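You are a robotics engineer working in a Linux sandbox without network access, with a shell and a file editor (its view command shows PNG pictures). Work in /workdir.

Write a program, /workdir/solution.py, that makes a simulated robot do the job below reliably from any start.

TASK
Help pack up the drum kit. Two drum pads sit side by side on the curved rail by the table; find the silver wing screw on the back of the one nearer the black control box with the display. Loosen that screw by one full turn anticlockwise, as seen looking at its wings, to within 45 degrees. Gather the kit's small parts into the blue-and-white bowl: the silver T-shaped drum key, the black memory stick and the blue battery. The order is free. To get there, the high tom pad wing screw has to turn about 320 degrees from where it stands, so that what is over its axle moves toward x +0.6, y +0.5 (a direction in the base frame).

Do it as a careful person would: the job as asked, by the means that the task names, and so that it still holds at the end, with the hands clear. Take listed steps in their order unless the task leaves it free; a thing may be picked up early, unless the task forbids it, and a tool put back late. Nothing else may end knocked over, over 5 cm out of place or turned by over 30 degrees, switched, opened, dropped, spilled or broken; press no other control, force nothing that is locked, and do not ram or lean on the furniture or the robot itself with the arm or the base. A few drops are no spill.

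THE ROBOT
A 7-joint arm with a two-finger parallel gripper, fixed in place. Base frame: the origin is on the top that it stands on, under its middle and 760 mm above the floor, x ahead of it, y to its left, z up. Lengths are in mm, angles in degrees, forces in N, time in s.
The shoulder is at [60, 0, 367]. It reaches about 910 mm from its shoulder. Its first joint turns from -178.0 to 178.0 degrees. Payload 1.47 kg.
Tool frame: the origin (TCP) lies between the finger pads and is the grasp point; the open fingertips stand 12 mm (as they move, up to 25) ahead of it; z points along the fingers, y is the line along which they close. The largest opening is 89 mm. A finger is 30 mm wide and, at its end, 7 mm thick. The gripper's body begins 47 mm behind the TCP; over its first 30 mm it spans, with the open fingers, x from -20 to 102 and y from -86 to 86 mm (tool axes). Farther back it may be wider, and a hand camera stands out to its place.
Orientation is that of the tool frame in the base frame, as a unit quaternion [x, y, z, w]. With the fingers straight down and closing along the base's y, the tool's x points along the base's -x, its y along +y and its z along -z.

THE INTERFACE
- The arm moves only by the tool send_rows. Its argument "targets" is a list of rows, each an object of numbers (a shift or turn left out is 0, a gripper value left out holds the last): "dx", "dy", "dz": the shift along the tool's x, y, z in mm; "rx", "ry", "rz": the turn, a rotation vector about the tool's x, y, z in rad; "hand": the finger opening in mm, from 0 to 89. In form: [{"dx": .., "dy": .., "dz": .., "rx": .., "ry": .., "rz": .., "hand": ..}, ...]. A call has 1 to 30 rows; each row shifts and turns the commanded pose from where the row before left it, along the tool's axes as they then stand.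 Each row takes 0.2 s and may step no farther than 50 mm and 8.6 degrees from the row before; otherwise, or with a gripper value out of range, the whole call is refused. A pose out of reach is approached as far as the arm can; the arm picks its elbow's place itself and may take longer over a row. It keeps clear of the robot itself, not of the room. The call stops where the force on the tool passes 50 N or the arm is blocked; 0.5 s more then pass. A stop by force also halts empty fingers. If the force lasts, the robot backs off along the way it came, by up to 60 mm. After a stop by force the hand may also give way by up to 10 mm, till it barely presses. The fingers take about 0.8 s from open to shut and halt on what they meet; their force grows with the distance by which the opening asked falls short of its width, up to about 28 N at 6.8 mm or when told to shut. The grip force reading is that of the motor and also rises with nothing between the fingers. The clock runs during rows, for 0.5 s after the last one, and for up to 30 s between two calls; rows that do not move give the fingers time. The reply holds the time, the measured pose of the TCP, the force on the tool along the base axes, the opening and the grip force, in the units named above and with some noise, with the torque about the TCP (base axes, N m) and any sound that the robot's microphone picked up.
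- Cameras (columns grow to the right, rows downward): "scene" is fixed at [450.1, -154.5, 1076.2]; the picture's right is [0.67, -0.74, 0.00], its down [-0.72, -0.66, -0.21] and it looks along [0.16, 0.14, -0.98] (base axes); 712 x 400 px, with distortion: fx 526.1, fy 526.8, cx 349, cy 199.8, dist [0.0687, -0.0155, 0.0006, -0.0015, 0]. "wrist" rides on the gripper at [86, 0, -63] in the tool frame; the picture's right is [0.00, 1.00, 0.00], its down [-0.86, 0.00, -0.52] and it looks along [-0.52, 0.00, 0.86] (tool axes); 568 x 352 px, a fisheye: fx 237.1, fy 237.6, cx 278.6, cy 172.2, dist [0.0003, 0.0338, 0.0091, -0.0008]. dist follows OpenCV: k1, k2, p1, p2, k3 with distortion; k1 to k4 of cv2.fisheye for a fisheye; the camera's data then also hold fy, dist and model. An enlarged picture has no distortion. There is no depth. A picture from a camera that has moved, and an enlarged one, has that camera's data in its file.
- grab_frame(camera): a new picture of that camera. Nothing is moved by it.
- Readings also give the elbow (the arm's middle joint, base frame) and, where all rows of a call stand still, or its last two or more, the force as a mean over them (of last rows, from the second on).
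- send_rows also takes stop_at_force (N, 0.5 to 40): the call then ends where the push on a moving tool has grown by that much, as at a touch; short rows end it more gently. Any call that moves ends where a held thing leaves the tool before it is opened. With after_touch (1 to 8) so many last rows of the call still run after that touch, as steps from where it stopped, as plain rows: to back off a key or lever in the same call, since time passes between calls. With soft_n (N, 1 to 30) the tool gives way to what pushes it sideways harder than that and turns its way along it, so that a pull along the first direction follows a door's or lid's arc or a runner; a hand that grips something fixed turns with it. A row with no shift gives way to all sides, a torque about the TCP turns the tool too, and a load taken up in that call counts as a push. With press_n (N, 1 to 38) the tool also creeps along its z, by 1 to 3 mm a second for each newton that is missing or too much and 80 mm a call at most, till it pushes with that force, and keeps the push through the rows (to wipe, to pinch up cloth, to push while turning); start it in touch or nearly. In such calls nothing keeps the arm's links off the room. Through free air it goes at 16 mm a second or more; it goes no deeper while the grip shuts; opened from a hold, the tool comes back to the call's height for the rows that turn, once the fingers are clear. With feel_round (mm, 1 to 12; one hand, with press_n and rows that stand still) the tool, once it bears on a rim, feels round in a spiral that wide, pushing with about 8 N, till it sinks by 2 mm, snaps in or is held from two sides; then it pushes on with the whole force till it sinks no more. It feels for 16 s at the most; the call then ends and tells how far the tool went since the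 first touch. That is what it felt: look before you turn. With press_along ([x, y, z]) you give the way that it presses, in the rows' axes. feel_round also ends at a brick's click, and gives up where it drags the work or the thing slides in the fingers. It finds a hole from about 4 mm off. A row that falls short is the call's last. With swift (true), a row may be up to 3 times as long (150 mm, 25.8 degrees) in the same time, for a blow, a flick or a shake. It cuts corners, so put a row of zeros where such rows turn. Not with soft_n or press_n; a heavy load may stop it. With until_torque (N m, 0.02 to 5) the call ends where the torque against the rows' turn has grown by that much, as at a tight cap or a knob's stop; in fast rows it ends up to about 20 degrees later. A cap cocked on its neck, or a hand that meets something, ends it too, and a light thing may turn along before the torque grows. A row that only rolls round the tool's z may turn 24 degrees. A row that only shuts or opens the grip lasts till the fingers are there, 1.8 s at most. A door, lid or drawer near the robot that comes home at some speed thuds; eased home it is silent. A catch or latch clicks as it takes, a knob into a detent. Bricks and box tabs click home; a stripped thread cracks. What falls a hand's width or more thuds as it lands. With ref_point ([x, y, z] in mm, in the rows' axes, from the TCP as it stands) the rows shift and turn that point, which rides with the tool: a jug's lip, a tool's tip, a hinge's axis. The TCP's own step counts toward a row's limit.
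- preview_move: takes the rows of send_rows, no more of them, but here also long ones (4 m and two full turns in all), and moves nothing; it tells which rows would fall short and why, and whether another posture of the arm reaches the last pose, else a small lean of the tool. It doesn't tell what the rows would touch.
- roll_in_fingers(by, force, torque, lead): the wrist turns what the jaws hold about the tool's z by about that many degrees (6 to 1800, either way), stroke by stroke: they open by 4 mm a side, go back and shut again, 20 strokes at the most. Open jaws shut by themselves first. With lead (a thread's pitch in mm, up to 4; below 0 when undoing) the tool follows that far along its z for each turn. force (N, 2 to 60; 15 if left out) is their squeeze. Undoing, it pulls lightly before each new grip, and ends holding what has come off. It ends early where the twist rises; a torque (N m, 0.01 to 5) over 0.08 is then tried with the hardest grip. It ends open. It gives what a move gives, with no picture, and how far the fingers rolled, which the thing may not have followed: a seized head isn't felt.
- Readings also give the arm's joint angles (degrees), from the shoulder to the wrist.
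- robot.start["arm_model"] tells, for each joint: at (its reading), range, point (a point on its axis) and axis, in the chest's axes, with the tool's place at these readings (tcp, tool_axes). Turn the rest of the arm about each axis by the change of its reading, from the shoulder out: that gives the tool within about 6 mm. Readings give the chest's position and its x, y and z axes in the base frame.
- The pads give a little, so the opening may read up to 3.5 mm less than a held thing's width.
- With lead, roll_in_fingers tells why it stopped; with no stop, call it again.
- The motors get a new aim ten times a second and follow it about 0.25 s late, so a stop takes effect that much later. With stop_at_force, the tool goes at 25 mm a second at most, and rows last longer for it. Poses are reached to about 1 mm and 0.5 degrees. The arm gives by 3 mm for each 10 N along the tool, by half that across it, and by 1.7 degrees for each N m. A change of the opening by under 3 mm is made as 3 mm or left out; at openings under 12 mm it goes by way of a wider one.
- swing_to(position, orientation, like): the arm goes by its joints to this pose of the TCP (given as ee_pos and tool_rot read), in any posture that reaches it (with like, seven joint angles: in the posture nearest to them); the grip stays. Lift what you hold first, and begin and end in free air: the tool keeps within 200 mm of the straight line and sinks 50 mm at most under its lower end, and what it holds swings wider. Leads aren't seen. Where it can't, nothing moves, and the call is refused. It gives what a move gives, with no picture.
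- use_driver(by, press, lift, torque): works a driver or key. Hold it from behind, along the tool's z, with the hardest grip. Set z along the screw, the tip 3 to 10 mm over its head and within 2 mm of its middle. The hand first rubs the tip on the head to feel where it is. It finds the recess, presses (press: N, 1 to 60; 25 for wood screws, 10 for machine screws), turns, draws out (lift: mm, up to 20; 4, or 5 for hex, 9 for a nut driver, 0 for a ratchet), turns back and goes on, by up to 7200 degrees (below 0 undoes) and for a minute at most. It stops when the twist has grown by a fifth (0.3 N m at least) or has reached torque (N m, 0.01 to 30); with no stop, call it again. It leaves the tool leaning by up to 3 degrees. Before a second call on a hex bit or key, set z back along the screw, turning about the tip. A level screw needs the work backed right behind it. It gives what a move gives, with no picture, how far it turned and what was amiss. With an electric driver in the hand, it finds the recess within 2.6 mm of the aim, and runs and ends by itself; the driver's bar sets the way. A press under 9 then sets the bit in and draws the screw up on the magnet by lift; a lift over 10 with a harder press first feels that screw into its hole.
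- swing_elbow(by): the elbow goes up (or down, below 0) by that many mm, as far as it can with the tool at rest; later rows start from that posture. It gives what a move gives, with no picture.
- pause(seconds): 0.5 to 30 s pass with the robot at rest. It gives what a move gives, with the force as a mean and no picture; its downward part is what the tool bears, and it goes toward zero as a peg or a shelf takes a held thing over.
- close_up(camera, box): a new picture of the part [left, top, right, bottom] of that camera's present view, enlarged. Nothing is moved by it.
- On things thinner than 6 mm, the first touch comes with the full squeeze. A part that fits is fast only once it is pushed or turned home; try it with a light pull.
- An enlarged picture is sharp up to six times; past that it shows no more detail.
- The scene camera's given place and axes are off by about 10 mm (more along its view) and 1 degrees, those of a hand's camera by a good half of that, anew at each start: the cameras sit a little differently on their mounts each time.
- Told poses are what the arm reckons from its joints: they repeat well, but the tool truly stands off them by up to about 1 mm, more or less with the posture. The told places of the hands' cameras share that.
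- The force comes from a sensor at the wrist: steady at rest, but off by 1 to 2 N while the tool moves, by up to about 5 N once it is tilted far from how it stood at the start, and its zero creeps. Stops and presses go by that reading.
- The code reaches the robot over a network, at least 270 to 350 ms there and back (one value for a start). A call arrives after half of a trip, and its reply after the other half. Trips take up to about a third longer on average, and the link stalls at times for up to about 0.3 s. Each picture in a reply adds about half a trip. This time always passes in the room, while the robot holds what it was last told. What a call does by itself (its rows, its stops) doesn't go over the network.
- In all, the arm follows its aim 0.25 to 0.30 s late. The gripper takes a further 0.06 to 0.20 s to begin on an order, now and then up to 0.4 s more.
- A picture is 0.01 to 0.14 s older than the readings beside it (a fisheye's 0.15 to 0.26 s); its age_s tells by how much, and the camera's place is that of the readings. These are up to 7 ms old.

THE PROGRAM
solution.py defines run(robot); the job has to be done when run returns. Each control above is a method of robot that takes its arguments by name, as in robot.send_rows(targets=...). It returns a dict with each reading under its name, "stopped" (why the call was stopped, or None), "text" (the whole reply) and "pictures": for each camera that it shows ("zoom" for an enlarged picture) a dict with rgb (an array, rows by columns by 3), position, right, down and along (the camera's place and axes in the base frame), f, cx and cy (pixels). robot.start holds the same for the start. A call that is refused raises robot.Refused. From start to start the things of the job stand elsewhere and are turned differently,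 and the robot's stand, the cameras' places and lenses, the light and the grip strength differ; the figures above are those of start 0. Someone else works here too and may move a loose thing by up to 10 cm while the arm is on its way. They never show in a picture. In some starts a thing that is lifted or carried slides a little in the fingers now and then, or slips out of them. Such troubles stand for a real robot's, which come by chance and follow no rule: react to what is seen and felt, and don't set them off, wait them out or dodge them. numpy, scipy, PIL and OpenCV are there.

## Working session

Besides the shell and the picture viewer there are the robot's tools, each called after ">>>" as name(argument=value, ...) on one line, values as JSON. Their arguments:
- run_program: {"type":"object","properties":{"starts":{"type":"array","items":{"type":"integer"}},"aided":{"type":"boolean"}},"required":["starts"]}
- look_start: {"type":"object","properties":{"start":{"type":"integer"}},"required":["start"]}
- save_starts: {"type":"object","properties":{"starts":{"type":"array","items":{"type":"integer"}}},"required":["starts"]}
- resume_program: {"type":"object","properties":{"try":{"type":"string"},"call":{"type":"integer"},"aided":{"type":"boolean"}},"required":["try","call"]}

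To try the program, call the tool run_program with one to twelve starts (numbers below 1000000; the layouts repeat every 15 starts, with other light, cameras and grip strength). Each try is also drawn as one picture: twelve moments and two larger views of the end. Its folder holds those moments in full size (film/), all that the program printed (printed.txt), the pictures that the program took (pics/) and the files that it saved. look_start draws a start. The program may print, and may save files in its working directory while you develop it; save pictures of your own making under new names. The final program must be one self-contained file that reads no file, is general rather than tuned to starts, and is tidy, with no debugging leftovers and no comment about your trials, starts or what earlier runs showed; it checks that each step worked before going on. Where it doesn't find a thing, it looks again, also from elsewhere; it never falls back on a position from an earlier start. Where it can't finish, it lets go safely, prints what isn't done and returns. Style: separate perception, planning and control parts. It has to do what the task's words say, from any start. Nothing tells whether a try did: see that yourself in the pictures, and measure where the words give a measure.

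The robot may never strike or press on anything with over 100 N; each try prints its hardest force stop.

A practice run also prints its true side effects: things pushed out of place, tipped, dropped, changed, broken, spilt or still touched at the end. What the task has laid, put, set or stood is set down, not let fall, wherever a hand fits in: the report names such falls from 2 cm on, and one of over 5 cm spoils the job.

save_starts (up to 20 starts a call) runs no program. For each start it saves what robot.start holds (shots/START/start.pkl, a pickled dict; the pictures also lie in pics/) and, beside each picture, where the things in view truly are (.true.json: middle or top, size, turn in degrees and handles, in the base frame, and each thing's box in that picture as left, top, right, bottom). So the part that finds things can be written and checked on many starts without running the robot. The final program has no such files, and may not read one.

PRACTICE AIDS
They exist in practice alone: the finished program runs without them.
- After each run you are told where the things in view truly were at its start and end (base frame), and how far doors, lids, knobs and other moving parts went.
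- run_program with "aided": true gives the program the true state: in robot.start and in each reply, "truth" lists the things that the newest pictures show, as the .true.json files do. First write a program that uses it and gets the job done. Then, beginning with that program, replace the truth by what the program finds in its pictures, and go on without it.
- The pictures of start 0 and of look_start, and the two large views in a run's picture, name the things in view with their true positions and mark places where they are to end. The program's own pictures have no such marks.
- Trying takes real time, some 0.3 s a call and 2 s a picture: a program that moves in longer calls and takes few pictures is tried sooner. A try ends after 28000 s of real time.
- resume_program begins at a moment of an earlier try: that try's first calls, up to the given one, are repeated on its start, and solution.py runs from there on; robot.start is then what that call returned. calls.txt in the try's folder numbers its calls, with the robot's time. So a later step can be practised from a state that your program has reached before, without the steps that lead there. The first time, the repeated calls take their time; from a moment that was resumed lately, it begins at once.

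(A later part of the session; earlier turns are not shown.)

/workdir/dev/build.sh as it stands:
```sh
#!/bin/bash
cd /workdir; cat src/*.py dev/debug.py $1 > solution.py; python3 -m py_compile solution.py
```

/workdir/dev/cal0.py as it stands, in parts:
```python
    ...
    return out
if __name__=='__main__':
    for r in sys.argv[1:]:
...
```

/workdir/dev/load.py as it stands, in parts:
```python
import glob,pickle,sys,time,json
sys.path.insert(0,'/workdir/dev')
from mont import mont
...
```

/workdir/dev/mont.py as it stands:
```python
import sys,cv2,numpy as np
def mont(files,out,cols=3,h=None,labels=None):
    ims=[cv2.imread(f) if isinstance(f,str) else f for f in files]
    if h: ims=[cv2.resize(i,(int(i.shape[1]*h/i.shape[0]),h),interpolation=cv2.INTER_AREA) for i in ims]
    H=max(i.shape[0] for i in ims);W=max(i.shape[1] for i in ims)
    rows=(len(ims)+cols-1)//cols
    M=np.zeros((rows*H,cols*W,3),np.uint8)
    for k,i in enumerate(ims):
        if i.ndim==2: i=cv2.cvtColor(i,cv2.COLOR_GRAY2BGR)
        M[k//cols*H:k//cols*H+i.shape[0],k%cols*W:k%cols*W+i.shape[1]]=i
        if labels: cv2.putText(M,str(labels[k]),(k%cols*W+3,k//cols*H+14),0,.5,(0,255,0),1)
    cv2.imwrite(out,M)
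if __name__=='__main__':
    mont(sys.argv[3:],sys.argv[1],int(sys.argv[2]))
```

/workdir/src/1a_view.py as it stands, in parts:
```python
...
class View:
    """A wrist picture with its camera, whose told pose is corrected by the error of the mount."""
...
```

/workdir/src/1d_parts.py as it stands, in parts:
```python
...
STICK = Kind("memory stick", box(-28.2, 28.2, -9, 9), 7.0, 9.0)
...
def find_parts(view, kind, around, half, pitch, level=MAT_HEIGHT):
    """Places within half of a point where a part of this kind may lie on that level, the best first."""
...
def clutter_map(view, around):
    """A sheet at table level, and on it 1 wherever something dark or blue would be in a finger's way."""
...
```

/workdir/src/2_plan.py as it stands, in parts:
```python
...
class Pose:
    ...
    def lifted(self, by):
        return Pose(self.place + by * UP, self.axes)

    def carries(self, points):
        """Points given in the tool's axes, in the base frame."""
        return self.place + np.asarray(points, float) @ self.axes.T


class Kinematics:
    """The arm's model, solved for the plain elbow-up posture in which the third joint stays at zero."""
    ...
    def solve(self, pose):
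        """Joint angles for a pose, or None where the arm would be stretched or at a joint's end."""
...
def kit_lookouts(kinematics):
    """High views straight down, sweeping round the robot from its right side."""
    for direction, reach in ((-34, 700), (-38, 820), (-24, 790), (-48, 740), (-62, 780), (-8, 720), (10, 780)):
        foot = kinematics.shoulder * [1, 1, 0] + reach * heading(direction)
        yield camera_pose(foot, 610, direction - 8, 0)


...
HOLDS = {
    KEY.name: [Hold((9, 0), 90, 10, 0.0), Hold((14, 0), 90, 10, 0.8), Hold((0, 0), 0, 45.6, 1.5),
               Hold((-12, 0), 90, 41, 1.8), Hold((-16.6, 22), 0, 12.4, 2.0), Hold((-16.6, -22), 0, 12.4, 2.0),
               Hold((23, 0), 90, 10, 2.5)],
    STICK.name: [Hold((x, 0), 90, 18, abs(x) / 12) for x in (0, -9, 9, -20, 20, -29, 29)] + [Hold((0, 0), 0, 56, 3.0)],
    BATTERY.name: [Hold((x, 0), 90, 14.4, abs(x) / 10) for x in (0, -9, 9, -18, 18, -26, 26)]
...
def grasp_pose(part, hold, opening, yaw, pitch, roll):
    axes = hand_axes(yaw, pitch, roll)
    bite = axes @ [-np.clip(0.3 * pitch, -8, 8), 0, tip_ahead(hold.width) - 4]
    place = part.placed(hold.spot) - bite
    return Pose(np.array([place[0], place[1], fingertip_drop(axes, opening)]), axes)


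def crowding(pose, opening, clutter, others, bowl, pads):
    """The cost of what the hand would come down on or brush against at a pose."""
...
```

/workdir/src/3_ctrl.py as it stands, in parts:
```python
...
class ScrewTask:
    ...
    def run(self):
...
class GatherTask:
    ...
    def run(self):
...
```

```bash
cd /workdir && cat src/3_ctrl.py
```

```text
# =====================================================================================
# Control
# =====================================================================================

class Trouble(Exception):
    """A step did not work out; the message says which."""


class Arm:
    """Moves the robot and takes its pictures."""

    def __init__(self, robot):
        self.robot, self.reply = robot, robot.start
        self.kinematics = Kinematics(robot.start)
        self.lens = robot.start["pictures"]["wrist"]
        self.mount = np.zeros(6)

    @property
    def pose(self):
        return Pose(np.array(self.reply["ee_pos"], float), Rotation.from_quat(self.reply["tool_rot"]).as_matrix())

    @property
    def opening(self):
        return float(self.reply["finger_gap"])

    @property
    def force(self):
        return np.array(self.reply["force"], float)

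    def send(self, rows, **options):
        """Sends rows in as many calls as they need; tells whether all of them ran."""
        rows = [{name: float(value) for name, value in row.items()} for row in rows]
        for first in range(0, len(rows), 30):
            self.reply = self.robot.send_rows(targets=rows[first:first + 30], **options)
            if self.reply["stopped"]:
                return False
        return True

    def rest(self):
        self.reply = self.robot.pause(seconds=0.5)

    def grip(self, opening):
        self.send([{"hand": opening}])
        self.rest()

    def move(self, goal, step=35.0, **options):
        """Goes straight to a pose, easing in and out; tells whether it got there without a stop."""
        start = self.pose
        shift = goal.place - start.place
        twist = Rotation.from_matrix(start.axes.T @ goal.axes).as_rotvec()
        length = max(np.linalg.norm(shift) / step, np.degrees(np.linalg.norm(twist)) / 8, 1e-3)
        shares = np.array([0.5] + [1.0] * int(np.ceil(max(length - 1, 0))) + [0.5])
        shares /= shares.sum()
        rows = []
        for done, share in zip(np.cumsum(shares) - shares, shares):
            axes = start.axes @ Rotation.from_rotvec(twist * done).as_matrix()
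            rows.append(dict(zip(("dx", "dy", "dz", "rx", "ry", "rz"), [*(shift * share @ axes), *(twist * share)])))
        return self.send(rows, **options)

    def go(self, goal, step=35.0):
        """A straight move through free air, which has to arrive."""
        if not self.move(goal, step) or np.linalg.norm(self.pose.place - goal.place) > 8:
            raise Trouble(f"a move fell short ({self.reply['stopped']})")

    def feel(self, goal, force):
        """Creeps straight toward a pose; tells whether something was touched on the way."""
        return not self.move(goal, 4.0, stop_at_force=force)

    def roll(self, degrees, **options):
        count = max(1, int(np.ceil(abs(degrees) / 8)))
        return self.send([{"rz": np.radians(degrees / count)}] * count, **options)

    def swing(self, goal):
        """Goes by the joints to a pose in free air, in the plain posture."""
        joints = self.kinematics.solve(goal)
        if joints is None:
            raise Trouble("a pose is out of reach")
        try:
            self.reply = self.robot.swing_to(position=goal.place.tolist(), like=joints.tolist(),
                                             orientation=Rotation.from_matrix(goal.axes).as_quat().tolist())
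        except self.robot.Refused:
            self.go(goal)
        if np.linalg.norm(self.pose.place - goal.place) > 8:
            raise Trouble(f"a swing fell short ({self.reply['stopped']})")

    def rise(self, height):
        """Goes straight up till the TCP is at least that high, and inward where the arm is stretched."""
        pose = self.pose
        if pose.place[2] < height - 1:
            goal = pose.lifted(height - pose.place[2])
            if self.kinematics.solve(goal) is None:
                goal.place -= 0.3 * (height - pose.place[2]) * heading(self.kinematics.outward(pose.place))
            self.move(goal)

    def wide_view(self):
        self.rest()
        return View(self.robot.grab_frame(camera="wrist")["pictures"]["wrist"], self.mount, self.opening)

    def view_of(self, target, half):
        """An enlarged picture that reaches about half to each side of a target."""
        self.rest()
        pose = self.pose
        local = (target - pose.carries(CAMERA_PLACE)) @ pose.axes @ CAMERA_AXES
        depth = max(local[2], 30.0)
        corners = np.clip((local[:2] + box(-half, half, -half, half)) / depth, -1.3, 1.3)
        lens = np.array([[self.lens["f"], 0, self.lens["cx"]], [0, self.lens["fy"], self.lens["cy"]], [0, 0, 1]])
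        pixels = cv2.fisheye.distortPoints(corners[None], lens, np.array(self.lens["dist"], float))[0]
        size = np.array(np.shape(self.lens["rgb"])[1::-1])
        low = np.clip(pixels.min(0), 0, size - 21)
        high = np.clip(pixels.max(0), low + 20, size - 1)
        reply = self.robot.close_up(camera="wrist", box=[int(round(edge)) for edge in (*low, *high)])
        return View(reply["pictures"]["zoom"], self.mount, self.opening)


WORK_AREA = np.array([610.0, 120.0, 0.0])
TRAVEL_HEIGHT = 150.0


def go_home(arm):
    arm.rise(TRAVEL_HEIGHT)
    arm.swing(Pose(np.array([470.0, 0.0, 430.0]), hand_axes(0, 10)))


def survey_table(arm, middle=WORK_AREA, turn=0.0):
    """Overlapping views of the table, as (target, view)."""
    arm.rise(TRAVEL_HEIGHT)
    views = []
    for target, pose in table_lookouts(middle, turn):
        if arm.kinematics.solve(pose) is not None:
            arm.swing(pose)
            views.append((target, arm.view_of(target, 270)))
    return views


def calibrate(arm):
    for turn in (0, 25, -20):
        mount = calibrate_mount([view for _, view in survey_table(arm, turn=turn)], WORK_AREA)
        if mount is not None:
            arm.mount = mount
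            return
    print("The hand camera could not be calibrated; going on with its told place.")


class ScrewTask:
    """Finds the wing screw and loosens it stroke by stroke, measuring the wings after each."""

    GOOD_FIT = 0.24

    def __init__(self, arm):
        self.arm, self.pads, self.loosened = arm, [], 0.0

    def run(self):
        for _ in range(2):
            pad = self.find_pad()
            try:
                screw = self.locate(pad)
                if screw is not None:
                    return self.loosen(screw)
            finally:
                self.leave(pad)
        raise Trouble("the wing screw was not found")

    def find_pad(self):
        go_home(self.arm)
        views, pads, display = [], [], None
        for pose in kit_lookouts(self.arm.kinematics):
            if self.arm.kinematics.solve(pose) is None:
                continue
            self.arm.swing(pose)
            view = self.arm.wide_view()
            for earlier in views:
                display = find_display(earlier, view) if display is None else display
                for pad in find_pads(earlier, view):
                    if all(np.linalg.norm(pad.centre - known.centre) > PAD_RADIUS for known in pads):
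                        pads.append(pad)
            views.append(view)
            pair = pad_nearer(pads, display)
            if pair is not None:
                self.pads = pair
                return pair[0]
        raise Trouble("the two pads and the control box were not found")

    def locate(self, pad):
        """Spots the screw from afar, then measures it from three sides of its axle."""
        go_home(self.arm)
        for round_the_rim in (0, 14, -10):
            guess = expected_screw(pad, round_the_rim)
            self.arm.swing(screw_pose(guess, 165, 130))
            rough = find_screw([self.arm.view_of(guess.top, 60)], guess, 35, 0)
            log("rough", rough.top, rough.wings, rough.score)
            if rough.score < self.GOOD_FIT:
                continue
            screw = self.measure(Screw(rough.top, screw_axes(pad, rough.top), rough.wings))
            if screw.score >= self.GOOD_FIT:
                return screw
        return None

    def measure(self, guess):
        views = []
        for roll in (165, 95, 250):
            self.stand_off(guess, roll)
            views.append(self.arm.view_of(guess.top, 38))
        screw = find_screw(views, guess, 12, 12)
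        screw = find_screw(views, screw, 2, 2)
        log("screw", screw.top, screw.inward, screw.wings, screw.score)
        return screw

    def stand_off(self, screw, roll):
        """Backs out along the axle and rolls there, the way round that keeps to the allowed rolls."""
        along_normal, across = screw.axes[:, :2].T @ self.arm.pose.axes[:, 0]
        now = bearing([along_normal, across]) % 360
        self.arm.go(screw_pose(screw, now, SCREW_STANDOFF), 20)
        if abs(roll - now) > 1:
            if not self.arm.roll(roll - now):
                raise Trouble("the hand was stopped while rolling")
            self.arm.go(screw_pose(screw, roll, SCREW_STANDOFF))

    def loosen(self, screw):
        lowest = lowest_roll(self.arm.kinematics, screw)
        if lowest is None:
            raise Trouble("the wing screw is out of reach")
        for _ in range(8):
            remaining = SCREW_TURN - self.loosened
            if abs(remaining) < 12:
                return
            start, end = plan_stroke(screw.wings, remaining, lowest)
            rolled = self.stroke(screw, start, end)
            self.stand_off(screw, start - rolled)
            seen = self.measure(screw) if rolled == 0 else find_screw([self.arm.view_of(screw.top, 38)], screw, 4, 0)
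            if seen.score < self.GOOD_FIT:
                seen = self.measure(screw)
            wings = seen.wings if seen.score >= self.GOOD_FIT else screw.wings - rolled
            self.loosened += rolled + wrap(screw.wings - rolled - wings, 180)
            log("stroke", start, end, rolled, "seen", seen.top - screw.top, seen.wings, seen.score, self.loosened)
            screw = Screw(seen.top if rolled == 0 and seen.score >= self.GOOD_FIT else screw.top, screw.axes, wings)
        raise Trouble("the wing screw did not follow the fingers")

    def stroke(self, screw, start, end):
        """Grips the wings, rolls and lets go; gives the degrees rolled anticlockwise with the wings in the grip."""
        arm = self.arm
        self.stand_off(screw, start)
        arm.grip(SCREW_OPENING)
        arm.go(screw_pose(screw, start, 10), 20)
        arm.rest()
        unloaded = arm.force
        if arm.feel(screw_pose(screw, start, -SCREW_BITE), 4):
            return 0
        arm.grip(0)
        rolled, legs = 0, int(np.ceil(abs(start - end) / 45))
        for _ in range(legs):
            if not 1.5 < arm.opening < 13:
                break
            self.ease_off(unloaded)
            before = arm.pose.axes
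            finished = arm.roll((end - start) / legs, until_torque=1.5)
            arm.rest()
            rolled -= np.degrees(Rotation.from_matrix(before.T @ arm.pose.axes).as_rotvec()[2])
            if not finished:
                break
        log("   end", arm.opening, (arm.force - unloaded) @ arm.pose.axes, arm.reply["wrist_torque"])
        arm.grip(SCREW_OPENING)
        return rolled

    def ease_off(self, unloaded):
        """Gives way sideways to the push of the screw, which brings the hand onto its axle."""
        push = (self.arm.force - unloaded) @ self.arm.pose.axes
        log("   leg", self.arm.opening, push, self.arm.reply["wrist_torque"], self.arm.reply["joint angles"])
        if np.linalg.norm(push[:2]) > 4:
            dx, dy = np.clip(0.15 * push[:2], -2, 2)
            self.arm.send([{"dx": dx, "dy": dy}])

    def leave(self, pad):
        """Lets go and backs away along the fingers, out of the kit."""
        self.arm.grip(max(self.arm.opening, SCREW_OPENING))
        pose = self.arm.pose
        distance = np.linalg.norm(pose.place - pad.centre) - SCREW_OUT
        self.arm.move(Pose(pose.carries([0, 0, -max(170 - distance, 0)]), pose.axes))
        self.arm.grip(WIDE_OPEN)


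class GatherTask:
    """Brings the small parts into the bowl one by one, looking again wherever something has moved or slipped."""

    ASIDE = {KEY.name: 0.0, STICK.name: 11.0, BATTERY.name: -10.0}
    HINT, SURE, BOWL_SURE = 0.3, 0.45, 0.3

    def __init__(self, arm, pads):
        self.arm, self.pads = arm, pads
        self.bowl, self.hints, self.gathered = None, {}, set()
        self.tried = {kind.name: [] for kind in KINDS}

    def missing(self):
        return [kind for kind in KINDS if kind.name not in self.gathered]

    def run(self):
        for middle, turn in ((WORK_AREA, 0), (WORK_AREA, 0), (WORK_AREA + [130, 20, 0], 0),
                             (WORK_AREA + [-110, 40, 0], 10), (WORK_AREA + [0, 220, 0], 30), (WORK_AREA, -20)):
            self.survey(middle, turn)
            if self.bowl is None:
                continue
            worked = [self.fetch(kind) for kind in KINDS]
            if not any(worked) and not self.missing():
                return

    def survey(self, middle, turn):
        self.arm.grip(WIDE_OPEN)
        views = survey_table(self.arm, middle, turn)
        place, score = max((find_bowl(view, target, 240, 1.25) for target, view in views), key=lambda bowl: bowl[1])
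        log("bowl", place, score)
        if score > self.BOWL_SURE:
            self.bowl = place
        for kind in KINDS:
            self.hints[kind.name] = []
            found = [part for target, view in views for part in find_parts(view, kind, target, 260, 1.25)]
            for part in sorted(found, key=lambda part: -part.score):
                needed = self.SURE if kind.name in self.gathered else self.HINT
                if part.score > needed and self.on_table(part) and all(
                        np.linalg.norm(part.centre - hint.centre) > 30 for hint in self.hints[kind.name]):
                    self.hints[kind.name].append(part)
            log("hints", kind.name, [(p.centre[:2].round(), round(float(p.score), 2)) for p in self.hints[kind.name]])

    def on_table(self, part):
        return self.bowl is None or np.linalg.norm((part.centre - self.bowl)[:2]) > BOWL_RADIUS - 4

    def look_closely(self, place, turn=0.0):
        pose = close_look(self.arm.kinematics, place, turn)
        if pose is None:
            return None
        self.arm.rise(TRAVEL_HEIGHT - 50)
        if self.arm.opening < WIDE_OPEN - 4:
            self.arm.grip(WIDE_OPEN)
        self.arm.swing(pose)
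        view = self.arm.view_of(np.array([place[0], place[1], 0.0]), 150)
        bowl, score = find_bowl(view, self.bowl, 120, 1.0)
        if score > 0.45:
            self.bowl = bowl
        return view

    def spot(self, kind, place):
        """The part as seen from close above, at or near a place, with that view; (None, None) if it isn't there."""
        for turn in (0, 0, 35):
            view = self.look_closely(place, turn)
            if view is None:
                break
            found = [part for part in find_parts(view, kind, place, 125, 0.7) if self.on_table(part)]
            log("spot", kind.name, [(p.centre[:2].round(1), round(p.angle), round(float(p.score), 2)) for p in found])
            if not found or found[0].score < self.HINT:
                break
            if found[0].score > self.SURE and np.linalg.norm((found[0].centre - place)[:2]) < 35:
                return found[0], view
            place = found[0].centre
        return None, None

    def fetch(self, kind):
        """Deals with one part from the places that the survey hinted at; tells whether it lay at any of them."""
        places, seen = [hint.centre for hint in self.hints[kind.name][:3]], False
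        for _ in range(8):
            if not places:
                break
            part, view = self.spot(kind, places.pop(0))
            if part is None:
                continue
            seen = True
            self.gathered.discard(kind.name)
            last_place = self.carry_over(part, view)
            if last_place is None:
                self.gathered.add(kind.name)
                self.hints[kind.name] = []
                self.lies_in_bowl(kind)
                return True
            places.insert(0, last_place)
        if kind.name not in self.gathered and self.lies_in_bowl(kind):
            self.gathered.add(kind.name)
        return seen

    def lies_in_bowl(self, kind):
        view = self.look_closely(self.bowl)
        found = [part for level in (7, 17) for part in find_parts(view, kind, self.bowl, 20, 0.6, level)
                 if np.linalg.norm((part.centre - self.bowl)[:2]) < 32]
        log("in bowl", kind.name, [(p.centre[:2].round(1), round(p.angle), round(float(p.score), 2)) for p in found])
        return any(part.score > self.SURE - 0.05 for part in found)

    def carry_over(self, part, view):
        """Takes a part to the bowl. Gives None once it is laid there, else the place at which to look for it."""
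        kind = part.kind
        others = [hints[0] for name, hints in self.hints.items() if hints and name != kind.name]
        grasp = plan_grasp(self.arm.kinematics, part, clutter_map(view, part.centre), others, self.bowl, self.pads,
                           self.tried[kind.name])
        if grasp is None:
            raise Trouble(f"the {kind.name} is out of reach")
        log("grasp", grasp.hold, grasp.opening, grasp.pose.place, grasp.pose.axes[:, 2], grasp.pose.axes[:, 0])
        if not self.still_there(part, grasp):
            return part.centre
        if not self.pick(part, grasp):
            self.tried[kind.name].append(grasp.hold)
            return part.centre
        if self.lay_in_bowl(part, grasp):
            return None
        log("LOST", self.arm.pose.place, self.arm.opening, self.arm.reply["stopped"])
        return self.arm.pose.carries([0, 0, tip_ahead(0)])

    def still_there(self, part, grasp):
        """Hovers over the grasp and checks that the part lies as it did."""
        self.arm.go(grasp.pose.lifted(CARRY_HEIGHT + 15))
        found = find_parts(self.arm.view_of(part.centre, 60), part.kind, part.centre, 15, 0.6)
        log("hover", [((p.centre - part.centre)[:2].round(1), round(p.angle - part.angle), round(float(p.score), 2)) for p in found])
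        return any(again.score > self.HINT and np.linalg.norm(again.centre - part.centre) < 5
                   and abs(wrap(again.angle - part.angle, 180)) < 10 for again in found)

    def pick(self, part, grasp):
        """Feels for the table beside the part, then grips; tells whether the part is in the fingers."""
        arm = self.arm
        arm.grip(grasp.opening)
        arm.go(grasp.pose.lifted(26), 15)
        arm.feel(grasp.pose.lifted(-4), 3)
        level = arm.pose.place[2] - grasp.pose.place[2]
        log("level", level, arm.reply["stopped"] is not None, arm.force, arm.reply["joint angles"])
        if level > (6.5 if len(self.tried[part.kind.name]) < 2 else 16):
            return False
        growth = tip_ahead(grasp.hold.width) - tip_ahead(grasp.opening)
        arm.move(grasp.pose.lifted(level + growth + 1.0))
        arm.grip(0)
        log("gripped", arm.opening, arm.reply["grasp_force"], arm.force)
        if self.holds(grasp):
            return True
        arm.grip(grasp.opening)
        return False

    def holds(self, grasp):
        return max(grasp.hold.width - 7, 2.0) < self.arm.opening < grasp.hold.width + 5

    def lay_in_bowl(self, part, grasp):
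        """Carries the gripped part low over the rim and sets it down by touch; False if it slips out before."""
        arm = self.arm
        at_table = fingertip_drop(arm.pose.axes, grasp.hold.width)
        raised = arm.pose.lifted(at_table + CARRY_HEIGHT - arm.pose.place[2])
        if not self.carry(raised, grasp):
            return False
        for _ in range(4):
            over = plan_release(arm.kinematics, grasp, part, raised, self.bowl, self.ASIDE[part.kind.name])
            if over is None:
                raise Trouble("the bowl is out of reach")
            if not self.carry(over, grasp):
                return False
            bowl, score = find_bowl(arm.view_of(self.bowl, 130), self.bowl, 115, 1.0)
            log("over bowl", bowl - self.bowl, score, arm.opening)
            moved = np.linalg.norm(bowl - self.bowl) > 6
            if score > self.BOWL_SURE:
                self.bowl = bowl
                if not moved:
                    break
        else:
            raise Trouble("the bowl was not found again")
        arm.feel(over.lifted(2 - CARRY_HEIGHT), 2.5)
        log("set down at", arm.pose.place[2] - at_table, arm.force, arm.opening, arm.reply["stopped"])
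        if not self.holds(grasp):
            return False
        arm.move(arm.pose.lifted(1.0))
        arm.grip(grasp.hold.width + 8)
        arm.go(over.lifted(15), 12)
        return True

    def carry(self, goal, grasp):
        for _ in range(3):
            if self.arm.move(goal, 25) or not self.holds(grasp):
                break
        return self.holds(grasp)


KINDS = (KEY, STICK, BATTERY)


def run(robot):
    arm = Arm(robot)
    screw = ScrewTask(arm)
    go_home(arm)
    calibrate(arm)
    log("mount", arm.mount)
    try:
        screw.run()
    except (Trouble, robot.Refused) as trouble:
        print(f"Not done: the wing screw is loosened by {screw.loosened:.0f} degrees only: {trouble}.")
    go_home(arm)
    gather = GatherTask(arm, screw.pads)
    gather.run()
    go_home(arm)
    for kind in gather.missing():
        print(f"Not done: the {kind.name} is not in the bowl.")
```

```bash
cd /workdir && sed -i 's/(-38, 820)/(-38, 780)/' src/2_plan.py && dev/build.sh && echo ok
```

```text
ok
```

>>> run_program(starts=[0], aided=true)

```text
start 0: the program crashed; ended at 337 s after 194 calls; force stops 0; side effects: battery is still touched; picture: runs/006_start0/film.png
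truly, at the start (base frame, mm): high tom pad wing screw middle [772.0, -281.0, 159.0], turned to -40.0 degrees (shut -1080.0, open 375.0); drum key middle [590.0, 16.0, 8.0], turned 89.0 degrees; small patterned bowl middle [614.0, 207.0, 18.0], turned 12.0 degrees; memory stick middle [760.0, 183.0, 5.0], turned 0.0 degrees; aa battery middle [628.0, 76.0, 10.0], turned 165.0 degrees
truly, at the end (base frame, mm): high tom pad wing screw middle [772.0, -281.0, 159.0], turned to -376.1 degrees (shut -1080.0, open 375.0); drum key middle [610.0, 207.0, 10.0], turned 110.0 degrees; small patterned bowl middle [614.0, 208.0, 18.0], turned 11.0 degrees; memory stick middle [612.0, 219.0, 18.0], turned -70.0 degrees; aa battery middle [617.0, 197.0, 54.0], turned -159.0 degrees; memory stick cap middle [590.0, 211.0, 19.0], turned -70.0 degrees; bamboo placemat middle [583.0, -10.0, 1.0], turned 0.0 degrees; cable clip middle [709.0, 386.0, 9.0], turned 175.0 degrees; cable clip middle [662.0, 411.0, 9.0], turned -20.0 degrees; pouch leather middle [486.0, 7.0, 6.0], turned to -0.1 degrees (shut -70.0, open 70.0); cable clip middle [761.0, 379.0, 9.0], turned -43.0 degrees; pouch leather middle [528.0, -21.0, 6.0], turned to -0.0 degrees (shut -70.0, open 70.0); pouch leather middle [569.0, -44.0, 6.0], turned to 0.0 degrees (shut -70.0, open 70.0); bamboo placemat middle [590.0, 440.0, 1.0], turned 0.0 degrees; pouch flap middle [419.0, 32.0, 17.0], turned to 21.9 degrees (shut 0.0, open 150.0); leather tool pouch middle [423.0, 24.0, 8.0], turned 0.0 degrees
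truly, parts that move: high tom pad wing screw turns from -1080 (shut) to 375 (open) degrees: -40 at the start, -376.1 to -40 on the way, -376.1 at the end; pouch flap turns from 0 (shut) to 150 (open) degrees: 22 at the start, 21.9 to 22 on the way, 21.9 at the end; pouch leather turns from -70 (shut) to 70 (open) degrees: -0.1 at the start, -0.1 to -0.1 on the way, -0.1 at the end; pouch leather turns from -70 (shut) to 70 (open) degrees: -0 at the start, -0 to -0 on the way, -0 at the end; pouch leather turns from -70 (shut) to 70 (open) degrees: 0 at the start, 0 to 0 on the way, 0 at the end; manual cover turns from 0 (shut) to 178 (open) degrees: -0 at the start, -0 to -0 on the way, -0 at the end; door key turns from -100 (shut) to 100 (open) degrees: 0.2 at the start, 0.2 to 0.2 on the way, 0.2 at the end; pouch leather turns from -70 (shut) to 70 (open) degrees: -0 at the start, -0 to -0 on the way, -0 at the end
Traceback (most recent call last):
  File "solution.py", line 1340, in run
    try: _run(spy)
         ~~~~^^^^^
  File "solution.py", line 1299, in run
    gather.run()
    ~~~~~~~~~~^^
  File "solution.py", line 1115, in run
    worked = [self.fetch(kind) for kind in KINDS]
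              ~~~~~~~~~~^^^^^^
  File "solution.py", line 1179, in fetch
    last_place = self.carry_over(part, view)
  File "solution.py", line 1211, in carry_over
    if self.lay_in_bowl(part, grasp):
       ~~~~~~~~~~~~~~~~^^^^^^^^^^^^^
  File "solution.py", line 1267, in lay_in_bowl
    raise Trouble("the bowl was not found again")
<run_path>.Trouble: the bowl was not found again
```

```bash
cd /workdir && cat runs/006_start0/log.txt; ls runs/006_start0
```

```text
  16.0 mount [-0.67 -4.66 13.92  0.1  -0.06  0.24]
  34.9 rough [ 768.7  -273.76  163.85] -66.03 0.42
  55.6 screw [ 768.33 -273.48  164.71] [ 0.47 -0.6  -0.65] -68.05 0.38
  76.0    leg 6.10 [ 0.65  0.18 -3.52] [-0.15, -0.07, 0.0] [-14.8, 48.3, -3.8, 83.7, -78.8, 24.4, -134.5]
  79.2    end 6.10 [ 1.13  1.48 -5.98] [-0.12, -0.07, -0.06]
  85.6 stroke 111.95 78.00 34.30 seen [-0.46  0.19 -0.  ] 77.70 0.39 34.25
 105.0    leg 11.50 [-0.69  0.11  0.17] [0.0, -0.16, 0.04] [-8.3, 49.3, -13.6, 84.0, -71.5, 19.3, 8.9]
 108.4    leg 11.50 [-0.21  0.53 -0.01] [-0.07, -0.08, -0.03] [-11.0, 49.0, -9.6, 83.7, -75.3, 21.3, -34.5]
 111.8    leg 11.50 [ 0.43 -0.59 -0.78] [-0.05, -0.1, 0.02] [-13.4, 48.8, -6.0, 83.4, -77.5, 23.1, -78.9]
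 115.2    leg 11.50 [-0.29  0.09 -0.16] [0.03, -0.03, 0.08] [-15.3, 48.7, -3.3, 83.4, -79.5, 24.2, -123.0]
 118.8    end 11.50 [ 0.25 -0.17 -0.4 ] [0.05, -0.06, 0.1]
 125.1 stroke 257.70 78.00 179.43 seen [-0.46  0.26  0.03] 81.01 0.38 210.94
 144.3    leg 11.50 [ 0.05 -0.94 -0.8 ] [-0.11, -0.03, 0.01] [-11.1, 49.0, -9.3, 83.6, -74.8, 21.7, 13.7]
 147.8    leg 11.50 [ 0.2  -0.27 -0.08] [-0.02, -0.02, -0.01] [-13.4, 48.8, -6.1, 83.4, -77.1, 23.3, -28.4]
 152.0    leg 11.50 [ 0.44  0.47 -0.31] [0.0, -0.03, -0.06] [-15.3, 48.7, -3.4, 83.3, -78.9, 24.4, -70.5]
 155.4    end 11.50 [-0.1   0.93 -0.1 ] [0.04, -0.05, 0.16]
 162.2 stroke 261.01 133.95 127.21 seen [-0.06  0.57 -0.3 ] -44.69 0.32 336.64
 188.6 bowl [612.5  208.75  36.  ] 0.78
 188.6 hints drum key [(([590.,  16.]), 0.61), (([772., 176.]), 0.33), (([ 467., -148.]), 0.31), (([ 444., -183.]), 0.31)]
 188.6 hints memory stick [(([759., 182.]), 0.75), (([ 479., -197.]), 0.39)]
 188.6 hints battery [(([628.,  77.]), 0.72)]
 206.6 spot drum key [(([589.9,  16. ]), 179, 0.64), (([610.4, -71.3]), 236, 0.24), (([623.4,  15.3]), -1, 0.23)]
 206.6 grasp Hold(spot=(9, 0), closing=90, width=10, cost=0.0) 26 [580.86  16.16  25.  ] [ 0.  0. -1.] [ 1.   -0.02  0.  ]
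 212.7 hover [(([ 0.7, -0.4]), 0, 0.62), (([34.4, -1.2]), -180, 0.22), (([-28.3, -13.7]), -123, 0.14)]
 221.1 level 2.60 True [-0.1  0.5  0.3] [1.9, 41.0, 0.0, 114.3, 0.2, 24.8, 2.9]
 225.3 gripped 10.40 27.90 [-0.2  0.1 -0.1]
 231.6 over bowl [ 1. -1.  0.] 0.44 10.40
 235.4 set down at 10.00 [-0.1  0.  -0.4] 10.40 stopped in row 12: the force on the tool changed by as much as was asked; the commanded pose now lies on the row's line, as far along as the tool got
 250.2 in bowl drum key [(([614.5, 209.3]), 201, 0.51), (([595.3, 222.8]), 122, 0.2), (([615. , 209.6]), 201, 0.46)]
 254.9 spot memory stick [(([760.4, 182.8]), 90, 0.66), (([760.5, 197.5]), 90, 0.19)]
 254.9 grasp Hold(spot=(0, 0), closing=0, width=56, cost=3.0) 72 [760.34 182.78  19.57] [ 0.09 -0.   -1.  ] [ 1.   -0.01  0.09]
 260.5 hover [(([ 1.2, -1.2]), 0, 0.61)]
 268.4 level 2.13 True [-0.1  0.2  0.7] [16.7, 77.4, -4.2, 45.2, 3.6, 52.8, 14.2]
 276.9 gripped 57.30 27.90 [-0.7  0.1  2.5]
 282.6 over bowl [-1. -2.  0.] 0.50 57.30
 286.1 set down at 18.91 [-0.4  0.1 -0.1] 57.30 stopped in row 10: the force on the tool changed by as much as was asked; the commanded pose now lies on the row's line, as far along as the tool got
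 299.9 in bowl memory stick [(([599.6, 216. ]), 18, 0.29), (([621. , 223.7]), 22, 0.19), (([609.8, 218.9]), 20, 0.33)]
 304.0 spot battery [(([627. ,  75.2]), 165, 0.71)]
 304.0 grasp Hold(spot=(0, 0), closing=90, width=14.4, cost=0.0) 30.40 [627.02  75.16  24.85] [ 0.  0. -1.] [ 0.96 -0.26  0.  ]
 309.4 hover [(([-4.1,  0.6]), 0, 0.66), (([-28.8,   6.5]), 3, 0.23)]
 317.8 level 2.45 True [-0.6  0.4  0.6] [12.1, 47.8, -4.8, 100.8, 6.8, 31.8, 18.0]
 321.9 gripped 14.40 28.10 [-0.6  0.1  0. ]
 326.8 over bowl [1. 1. 0.] 0.21 14.40
 330.1 over bowl [1. 1. 0.] 0.20 14.40
 333.2 over bowl [1. 1. 0.] 0.24 14.40
 336.4 over bowl [1. 1. 0.] 0.22 14.40
 336.4 fmax 8.27 cpu 27.21
calls.txt
film
film.png
log.txt
pics
printed.txt
solution.py
views.pkl
```

View /workdir/runs/006_start0/film.png

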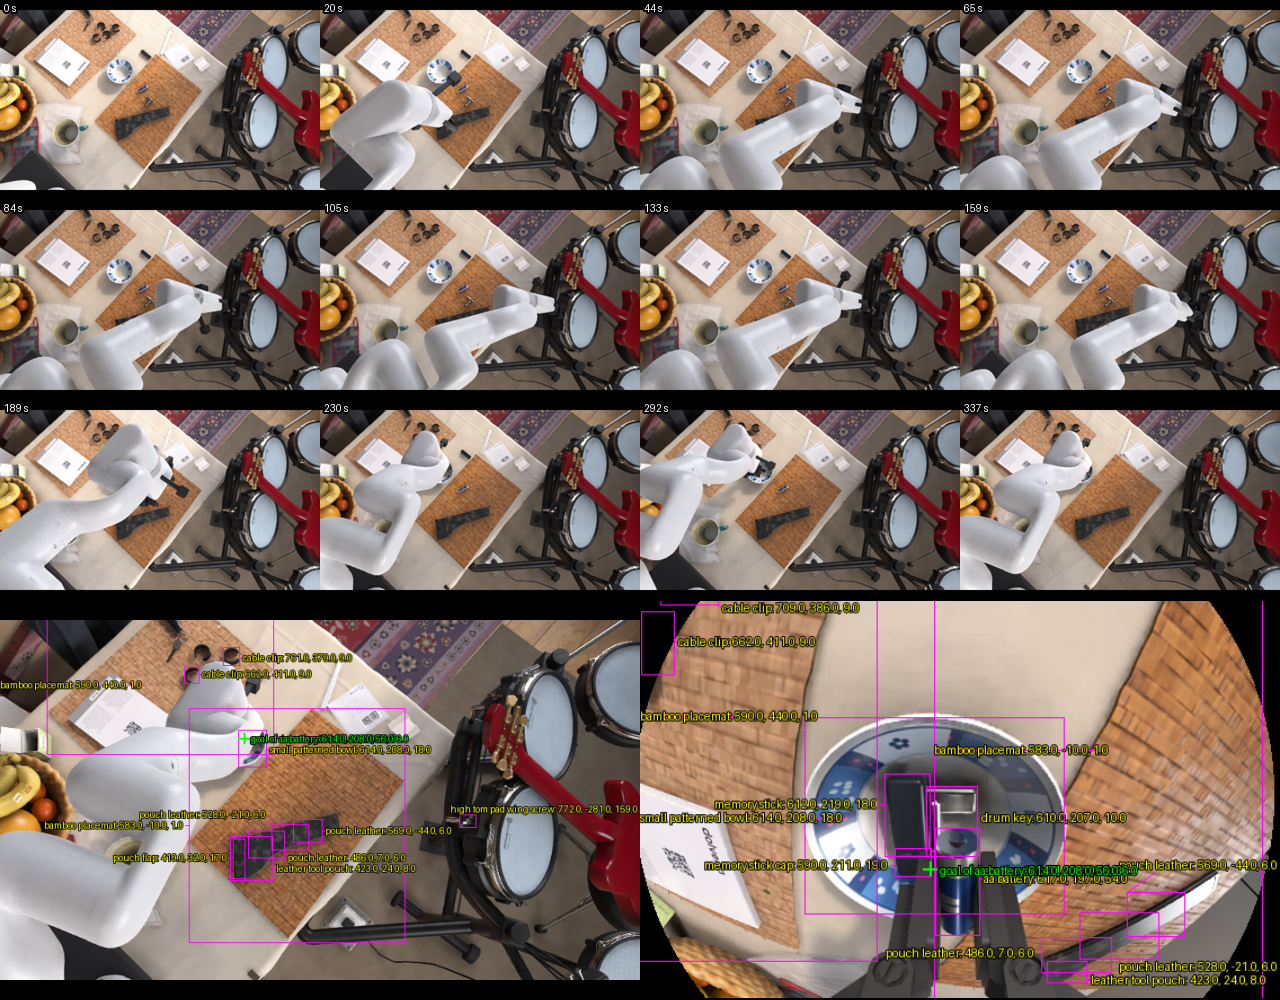

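```bash
cd /workdir && cat dev/load.py && cat > dev/vw.py <<'EOF'
import sys,pickle,glob
sys.path.insert(0,'/workdir/dev')
from load import *
def views(run):
    p=glob.glob(f'/workdir/runs/*{run}/views.pkl')[-1] if not run.startswith('/') else run
    out=[]
    for d in pickle.load(open(p,'rb')):
        d=dict(d); d['rgb']=cv2.imdecode(d['png'],1)
        v=View(d,d['mount'],d['gap']); v.tag=d['tag']; v.t=d['t']; v.truth=d['truth']; out.append(v)
    return out
def sheetm(vs,name,cols=4,w=400):
    ims=[]
    for v in vs:
        im=v.rgb if hasattr(v,'rgb') else v
        im=np.clip(im,0,255).astype(np.uint8)
        s=w/max(im.shape[:2]); im=cv2.resize(im,None,fx=s,fy=s,interpolation=cv2.INTER_AREA)
        c=np.zeros((w,w,3),np.uint8); c[:im.shape[0],:im.shape[1]]=im
        if hasattr(v,'tag'): cv2.putText(c,f'{v.t:.0f} {v.tag}',(3,14),0,0.5,(255,255,0),1)
        ims.append(c)
    while len(ims)%cols: ims.append(np.zeros_like(ims[0]))
    cv2.imwrite(f'/workdir/v/{name}.png',np.vstack([np.hstack(ims[i:i+cols]) for i in range(0,len(ims),cols)])[...,::-1])
if __name__=='__main__':
    vs=views(sys.argv[1]); t0,t1=float(sys.argv[2]),float(sys.argv[3])
    sel=[v for v in vs if t0<=v.t<=t1 and (len(sys.argv)<5 or v.tag in sys.argv[4].split(','))]
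    print([(round(v.t),v.tag,v.rgb.shape[:2]) for v in sel]); sheetm(sel,'m',min(4,len(sel)),400 if len(sel)>3 else 520)
EOF
python3 dev/vw.py 006_start0 200 328
```

```text
import glob,pickle,sys,time,json
sys.path.insert(0,'/workdir/dev')
from mont import mont
for _f in sorted(glob.glob('/workdir/src/*.py')): exec(compile(open(_f).read(),_f,'exec'))
np.set_printoptions(suppress=True,precision=2,linewidth=200)
def dataset(r):
    D=pickle.load(open(r+'/data.pkl','rb'))
    try: m=np.load(r+'/mount.npy')
    except Exception:
        m=calibrate_mount([View(d,np.zeros(6),d['gap']) for d in D if d['tag']=='table'],[610,130]); np.save(r+'/mount.npy',m)
    TR={t['name']:t for d in D for t in (d['truth'] or [])}
    def views(*tag): return [View(d,m,d['gap']) for d in D if d['tag'] in tag]
    return D,m,TR,views
[(207, 'spot', (568, 568)), (213, 'still_there', (568, 568)), (232, 'lay_in_bowl', (568, 568)), (250, 'lies_in_bowl', (568, 568)), (255, 'spot', (568, 568)), (260, 'still_there', (568, 568)), (283, 'lay_in_bowl', (568, 568)), (300, 'lies_in_bowl', (568, 568)), (304, 'spot', (568, 568)), (309, 'still_there', (568, 568)), (327, 'lay_in_bowl', (568, 568))]
```

View /workdir/v/m.png

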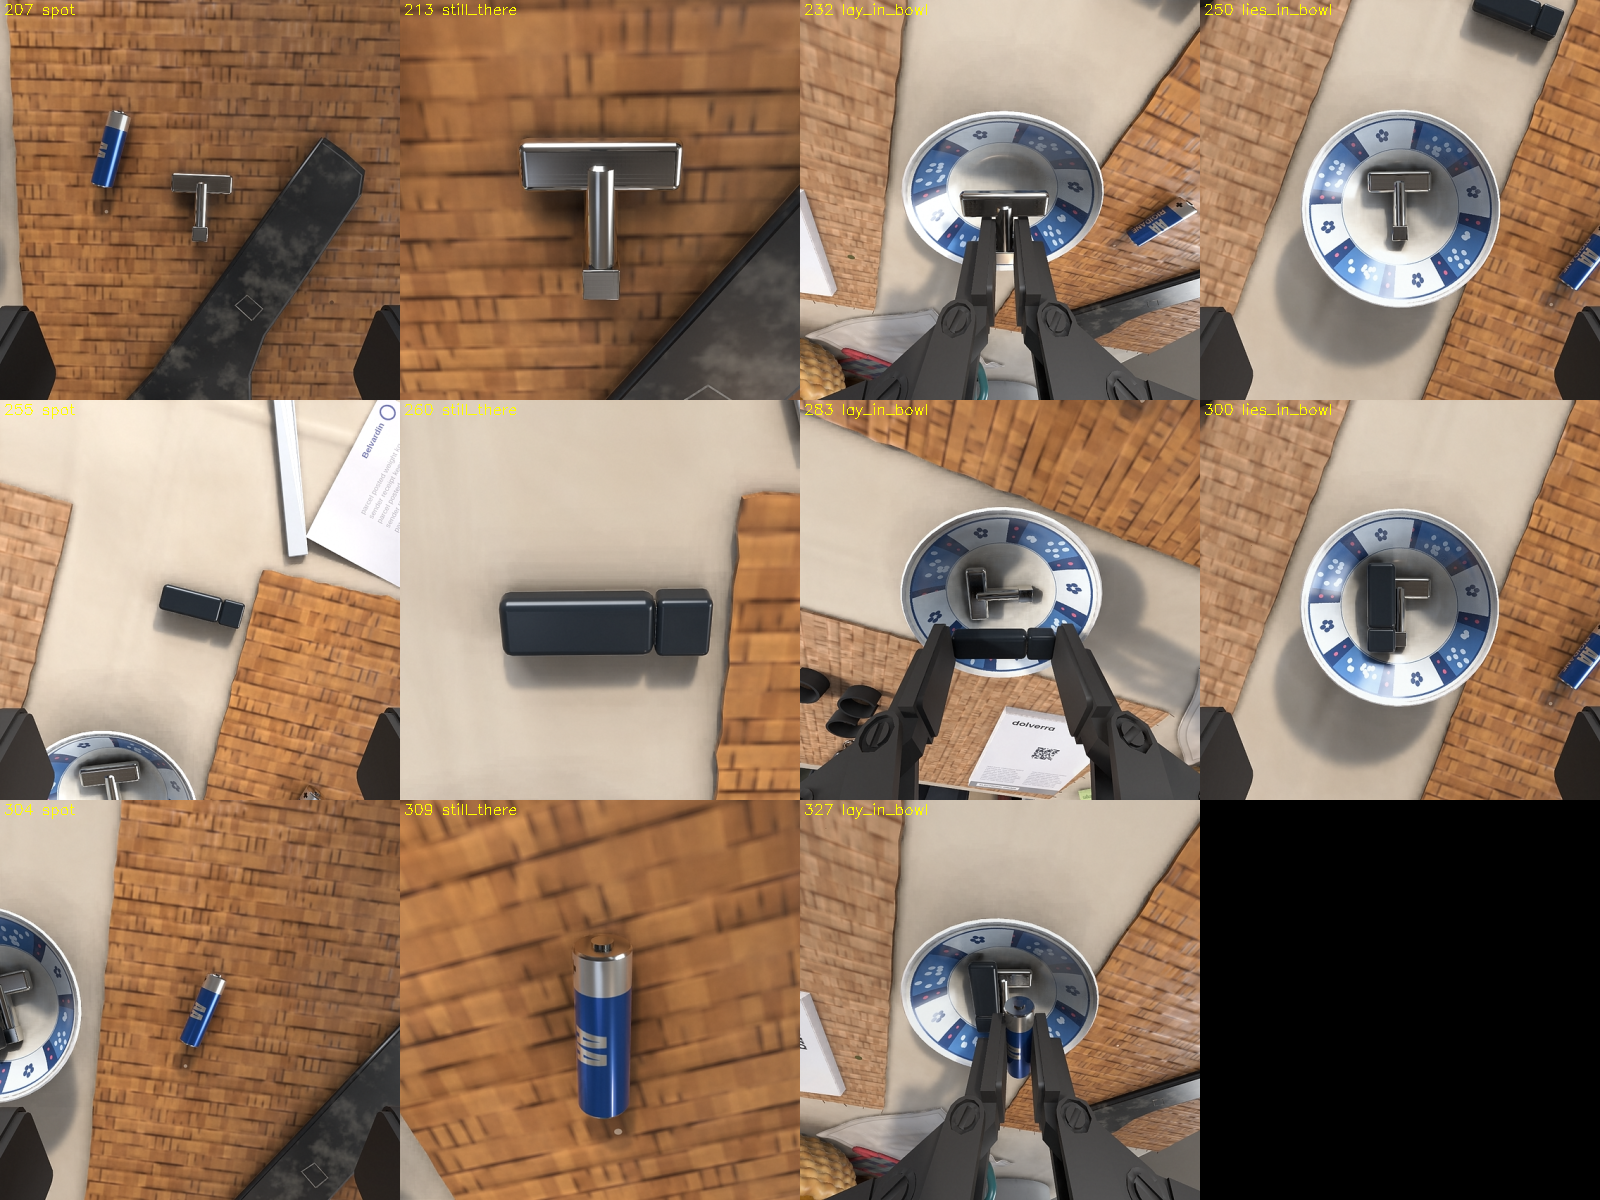

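```bash
cd /workdir && cat > dev/t8.py <<'EOF'
from vw import *
vs=views('006_start0')
st=pickle.load(open('shots/0/start.pkl','rb')); K=Kinematics(st)
v=[v for v in vs if abs(v.t-255)<1][0]
p=find_parts(v,STICK,np.array([760,183,0.]),125,0.7)[0]
cl=clutter_map(v,p.centre)
sheetm([cl[0].rgb,np.dstack([cl[1]]*3)*255],'m',2)
bowl=np.array([613,208,36.])
for hold in HOLDS[STICK.name][:1]+HOLDS[STICK.name][-1:]:
  for flip in (-90,90):
    yaw=p.angle+hold.closing+flip; op=hold.width+16
    print(hold,yaw,crowding(grasp_pose(p,hold,op,yaw,0,0),op,cl,[],bowl,[]))
    for pitch,roll in ((0,0),(0,4),(0,-4),(0,8),(0,-8),(0,12),(0,-12),(5,0)):
        pose=grasp_pose(p,hold,op,yaw,pitch,roll)
        print('  ',pitch,roll,np.linalg.norm(pose.carries([0,0,-250])-K.shoulder).round(),K.solve(pose),K.solve(pose.lifted(67)))
EOF
python3 dev/t8.py
```

```text
Hold(spot=(0, 0), closing=90, width=18, cost=0.0) 89.97848815375275 8.840228
   0 0 730.0 None None
   0 4 748.0 None None
   0 -4 712.0 [ 14.92  77.35   0.    44.04  -1.27  54.74 -74.35] [ 14.93  68.11   0.    49.98  -1.22  58.04 -74.43]
   0 8 766.0 None None
   0 -8 694.0 [ 15.17  71.4    0.    56.34  -2.98  44.57 -72.82] [ 15.2   62.76   0.    60.87  -2.79  48.67 -73.07]
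   0 12 784.0 None None
   0 -12 676.0 [ 15.33  67.63   0.    64.82  -5.37  36.07 -70.62] [ 15.4   59.05   0.    68.95  -4.89  40.52 -71.17]
   5 0 725.0 None None
Hold(spot=(0, 0), closing=90, width=18, cost=0.0) 269.9784881537528 8.840228
   0 0 730.0 None None
   0 4 712.0 [ 14.92  77.35   0.    44.04  -1.27  54.74 105.64] [ 14.93  68.1    0.    49.98  -1.22  58.04 105.57]
   0 -4 748.0 None None
   0 8 694.0 [ 15.17  71.4    0.    56.34  -2.98  44.57 107.18] [ 15.2   62.76   0.    60.87  -2.79  48.67 106.93]
   0 -8 766.0 None None
   0 12 676.0 [ 15.33  67.63   0.    64.82  -5.37  36.07 109.38] [ 15.4   59.05   0.    68.95  -4.89  40.51 108.82]
   0 -12 784.0 None None
   5 0 736.0 None None
Hold(spot=(0, 0), closing=0, width=56, cost=3.0) -0.021511846247250332 0.36236328
   0 0 731.0 None None
   0 4 726.0 None None
   0 -4 735.0 None None
   0 8 722.0 None [12.16 72.85  0.   41.25  8.67 64.45  8.54]
   0 -8 740.0 None None
   0 12 718.0 None [10.97 71.08  0.   44.54 13.27 62.68  5.06]
   0 -12 746.0 None None
   5 0 710.0 [14.95 77.5   0.   45.22 -1.63 52.46 15.92] [14.97 68.02  0.   51.56 -1.57 55.59 15.83]
Hold(spot=(0, 0), closing=0, width=56, cost=3.0) 179.97848815375275 0.36236328
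   0 0 731.0 None None
   0 4 735.0 None None
   0 -4 726.0 None None
   0 8 740.0 None None
   0 -8 722.0 None None
   0 12 746.0 None None
   0 -12 718.0 None None
   5 0 752.0 None None
```

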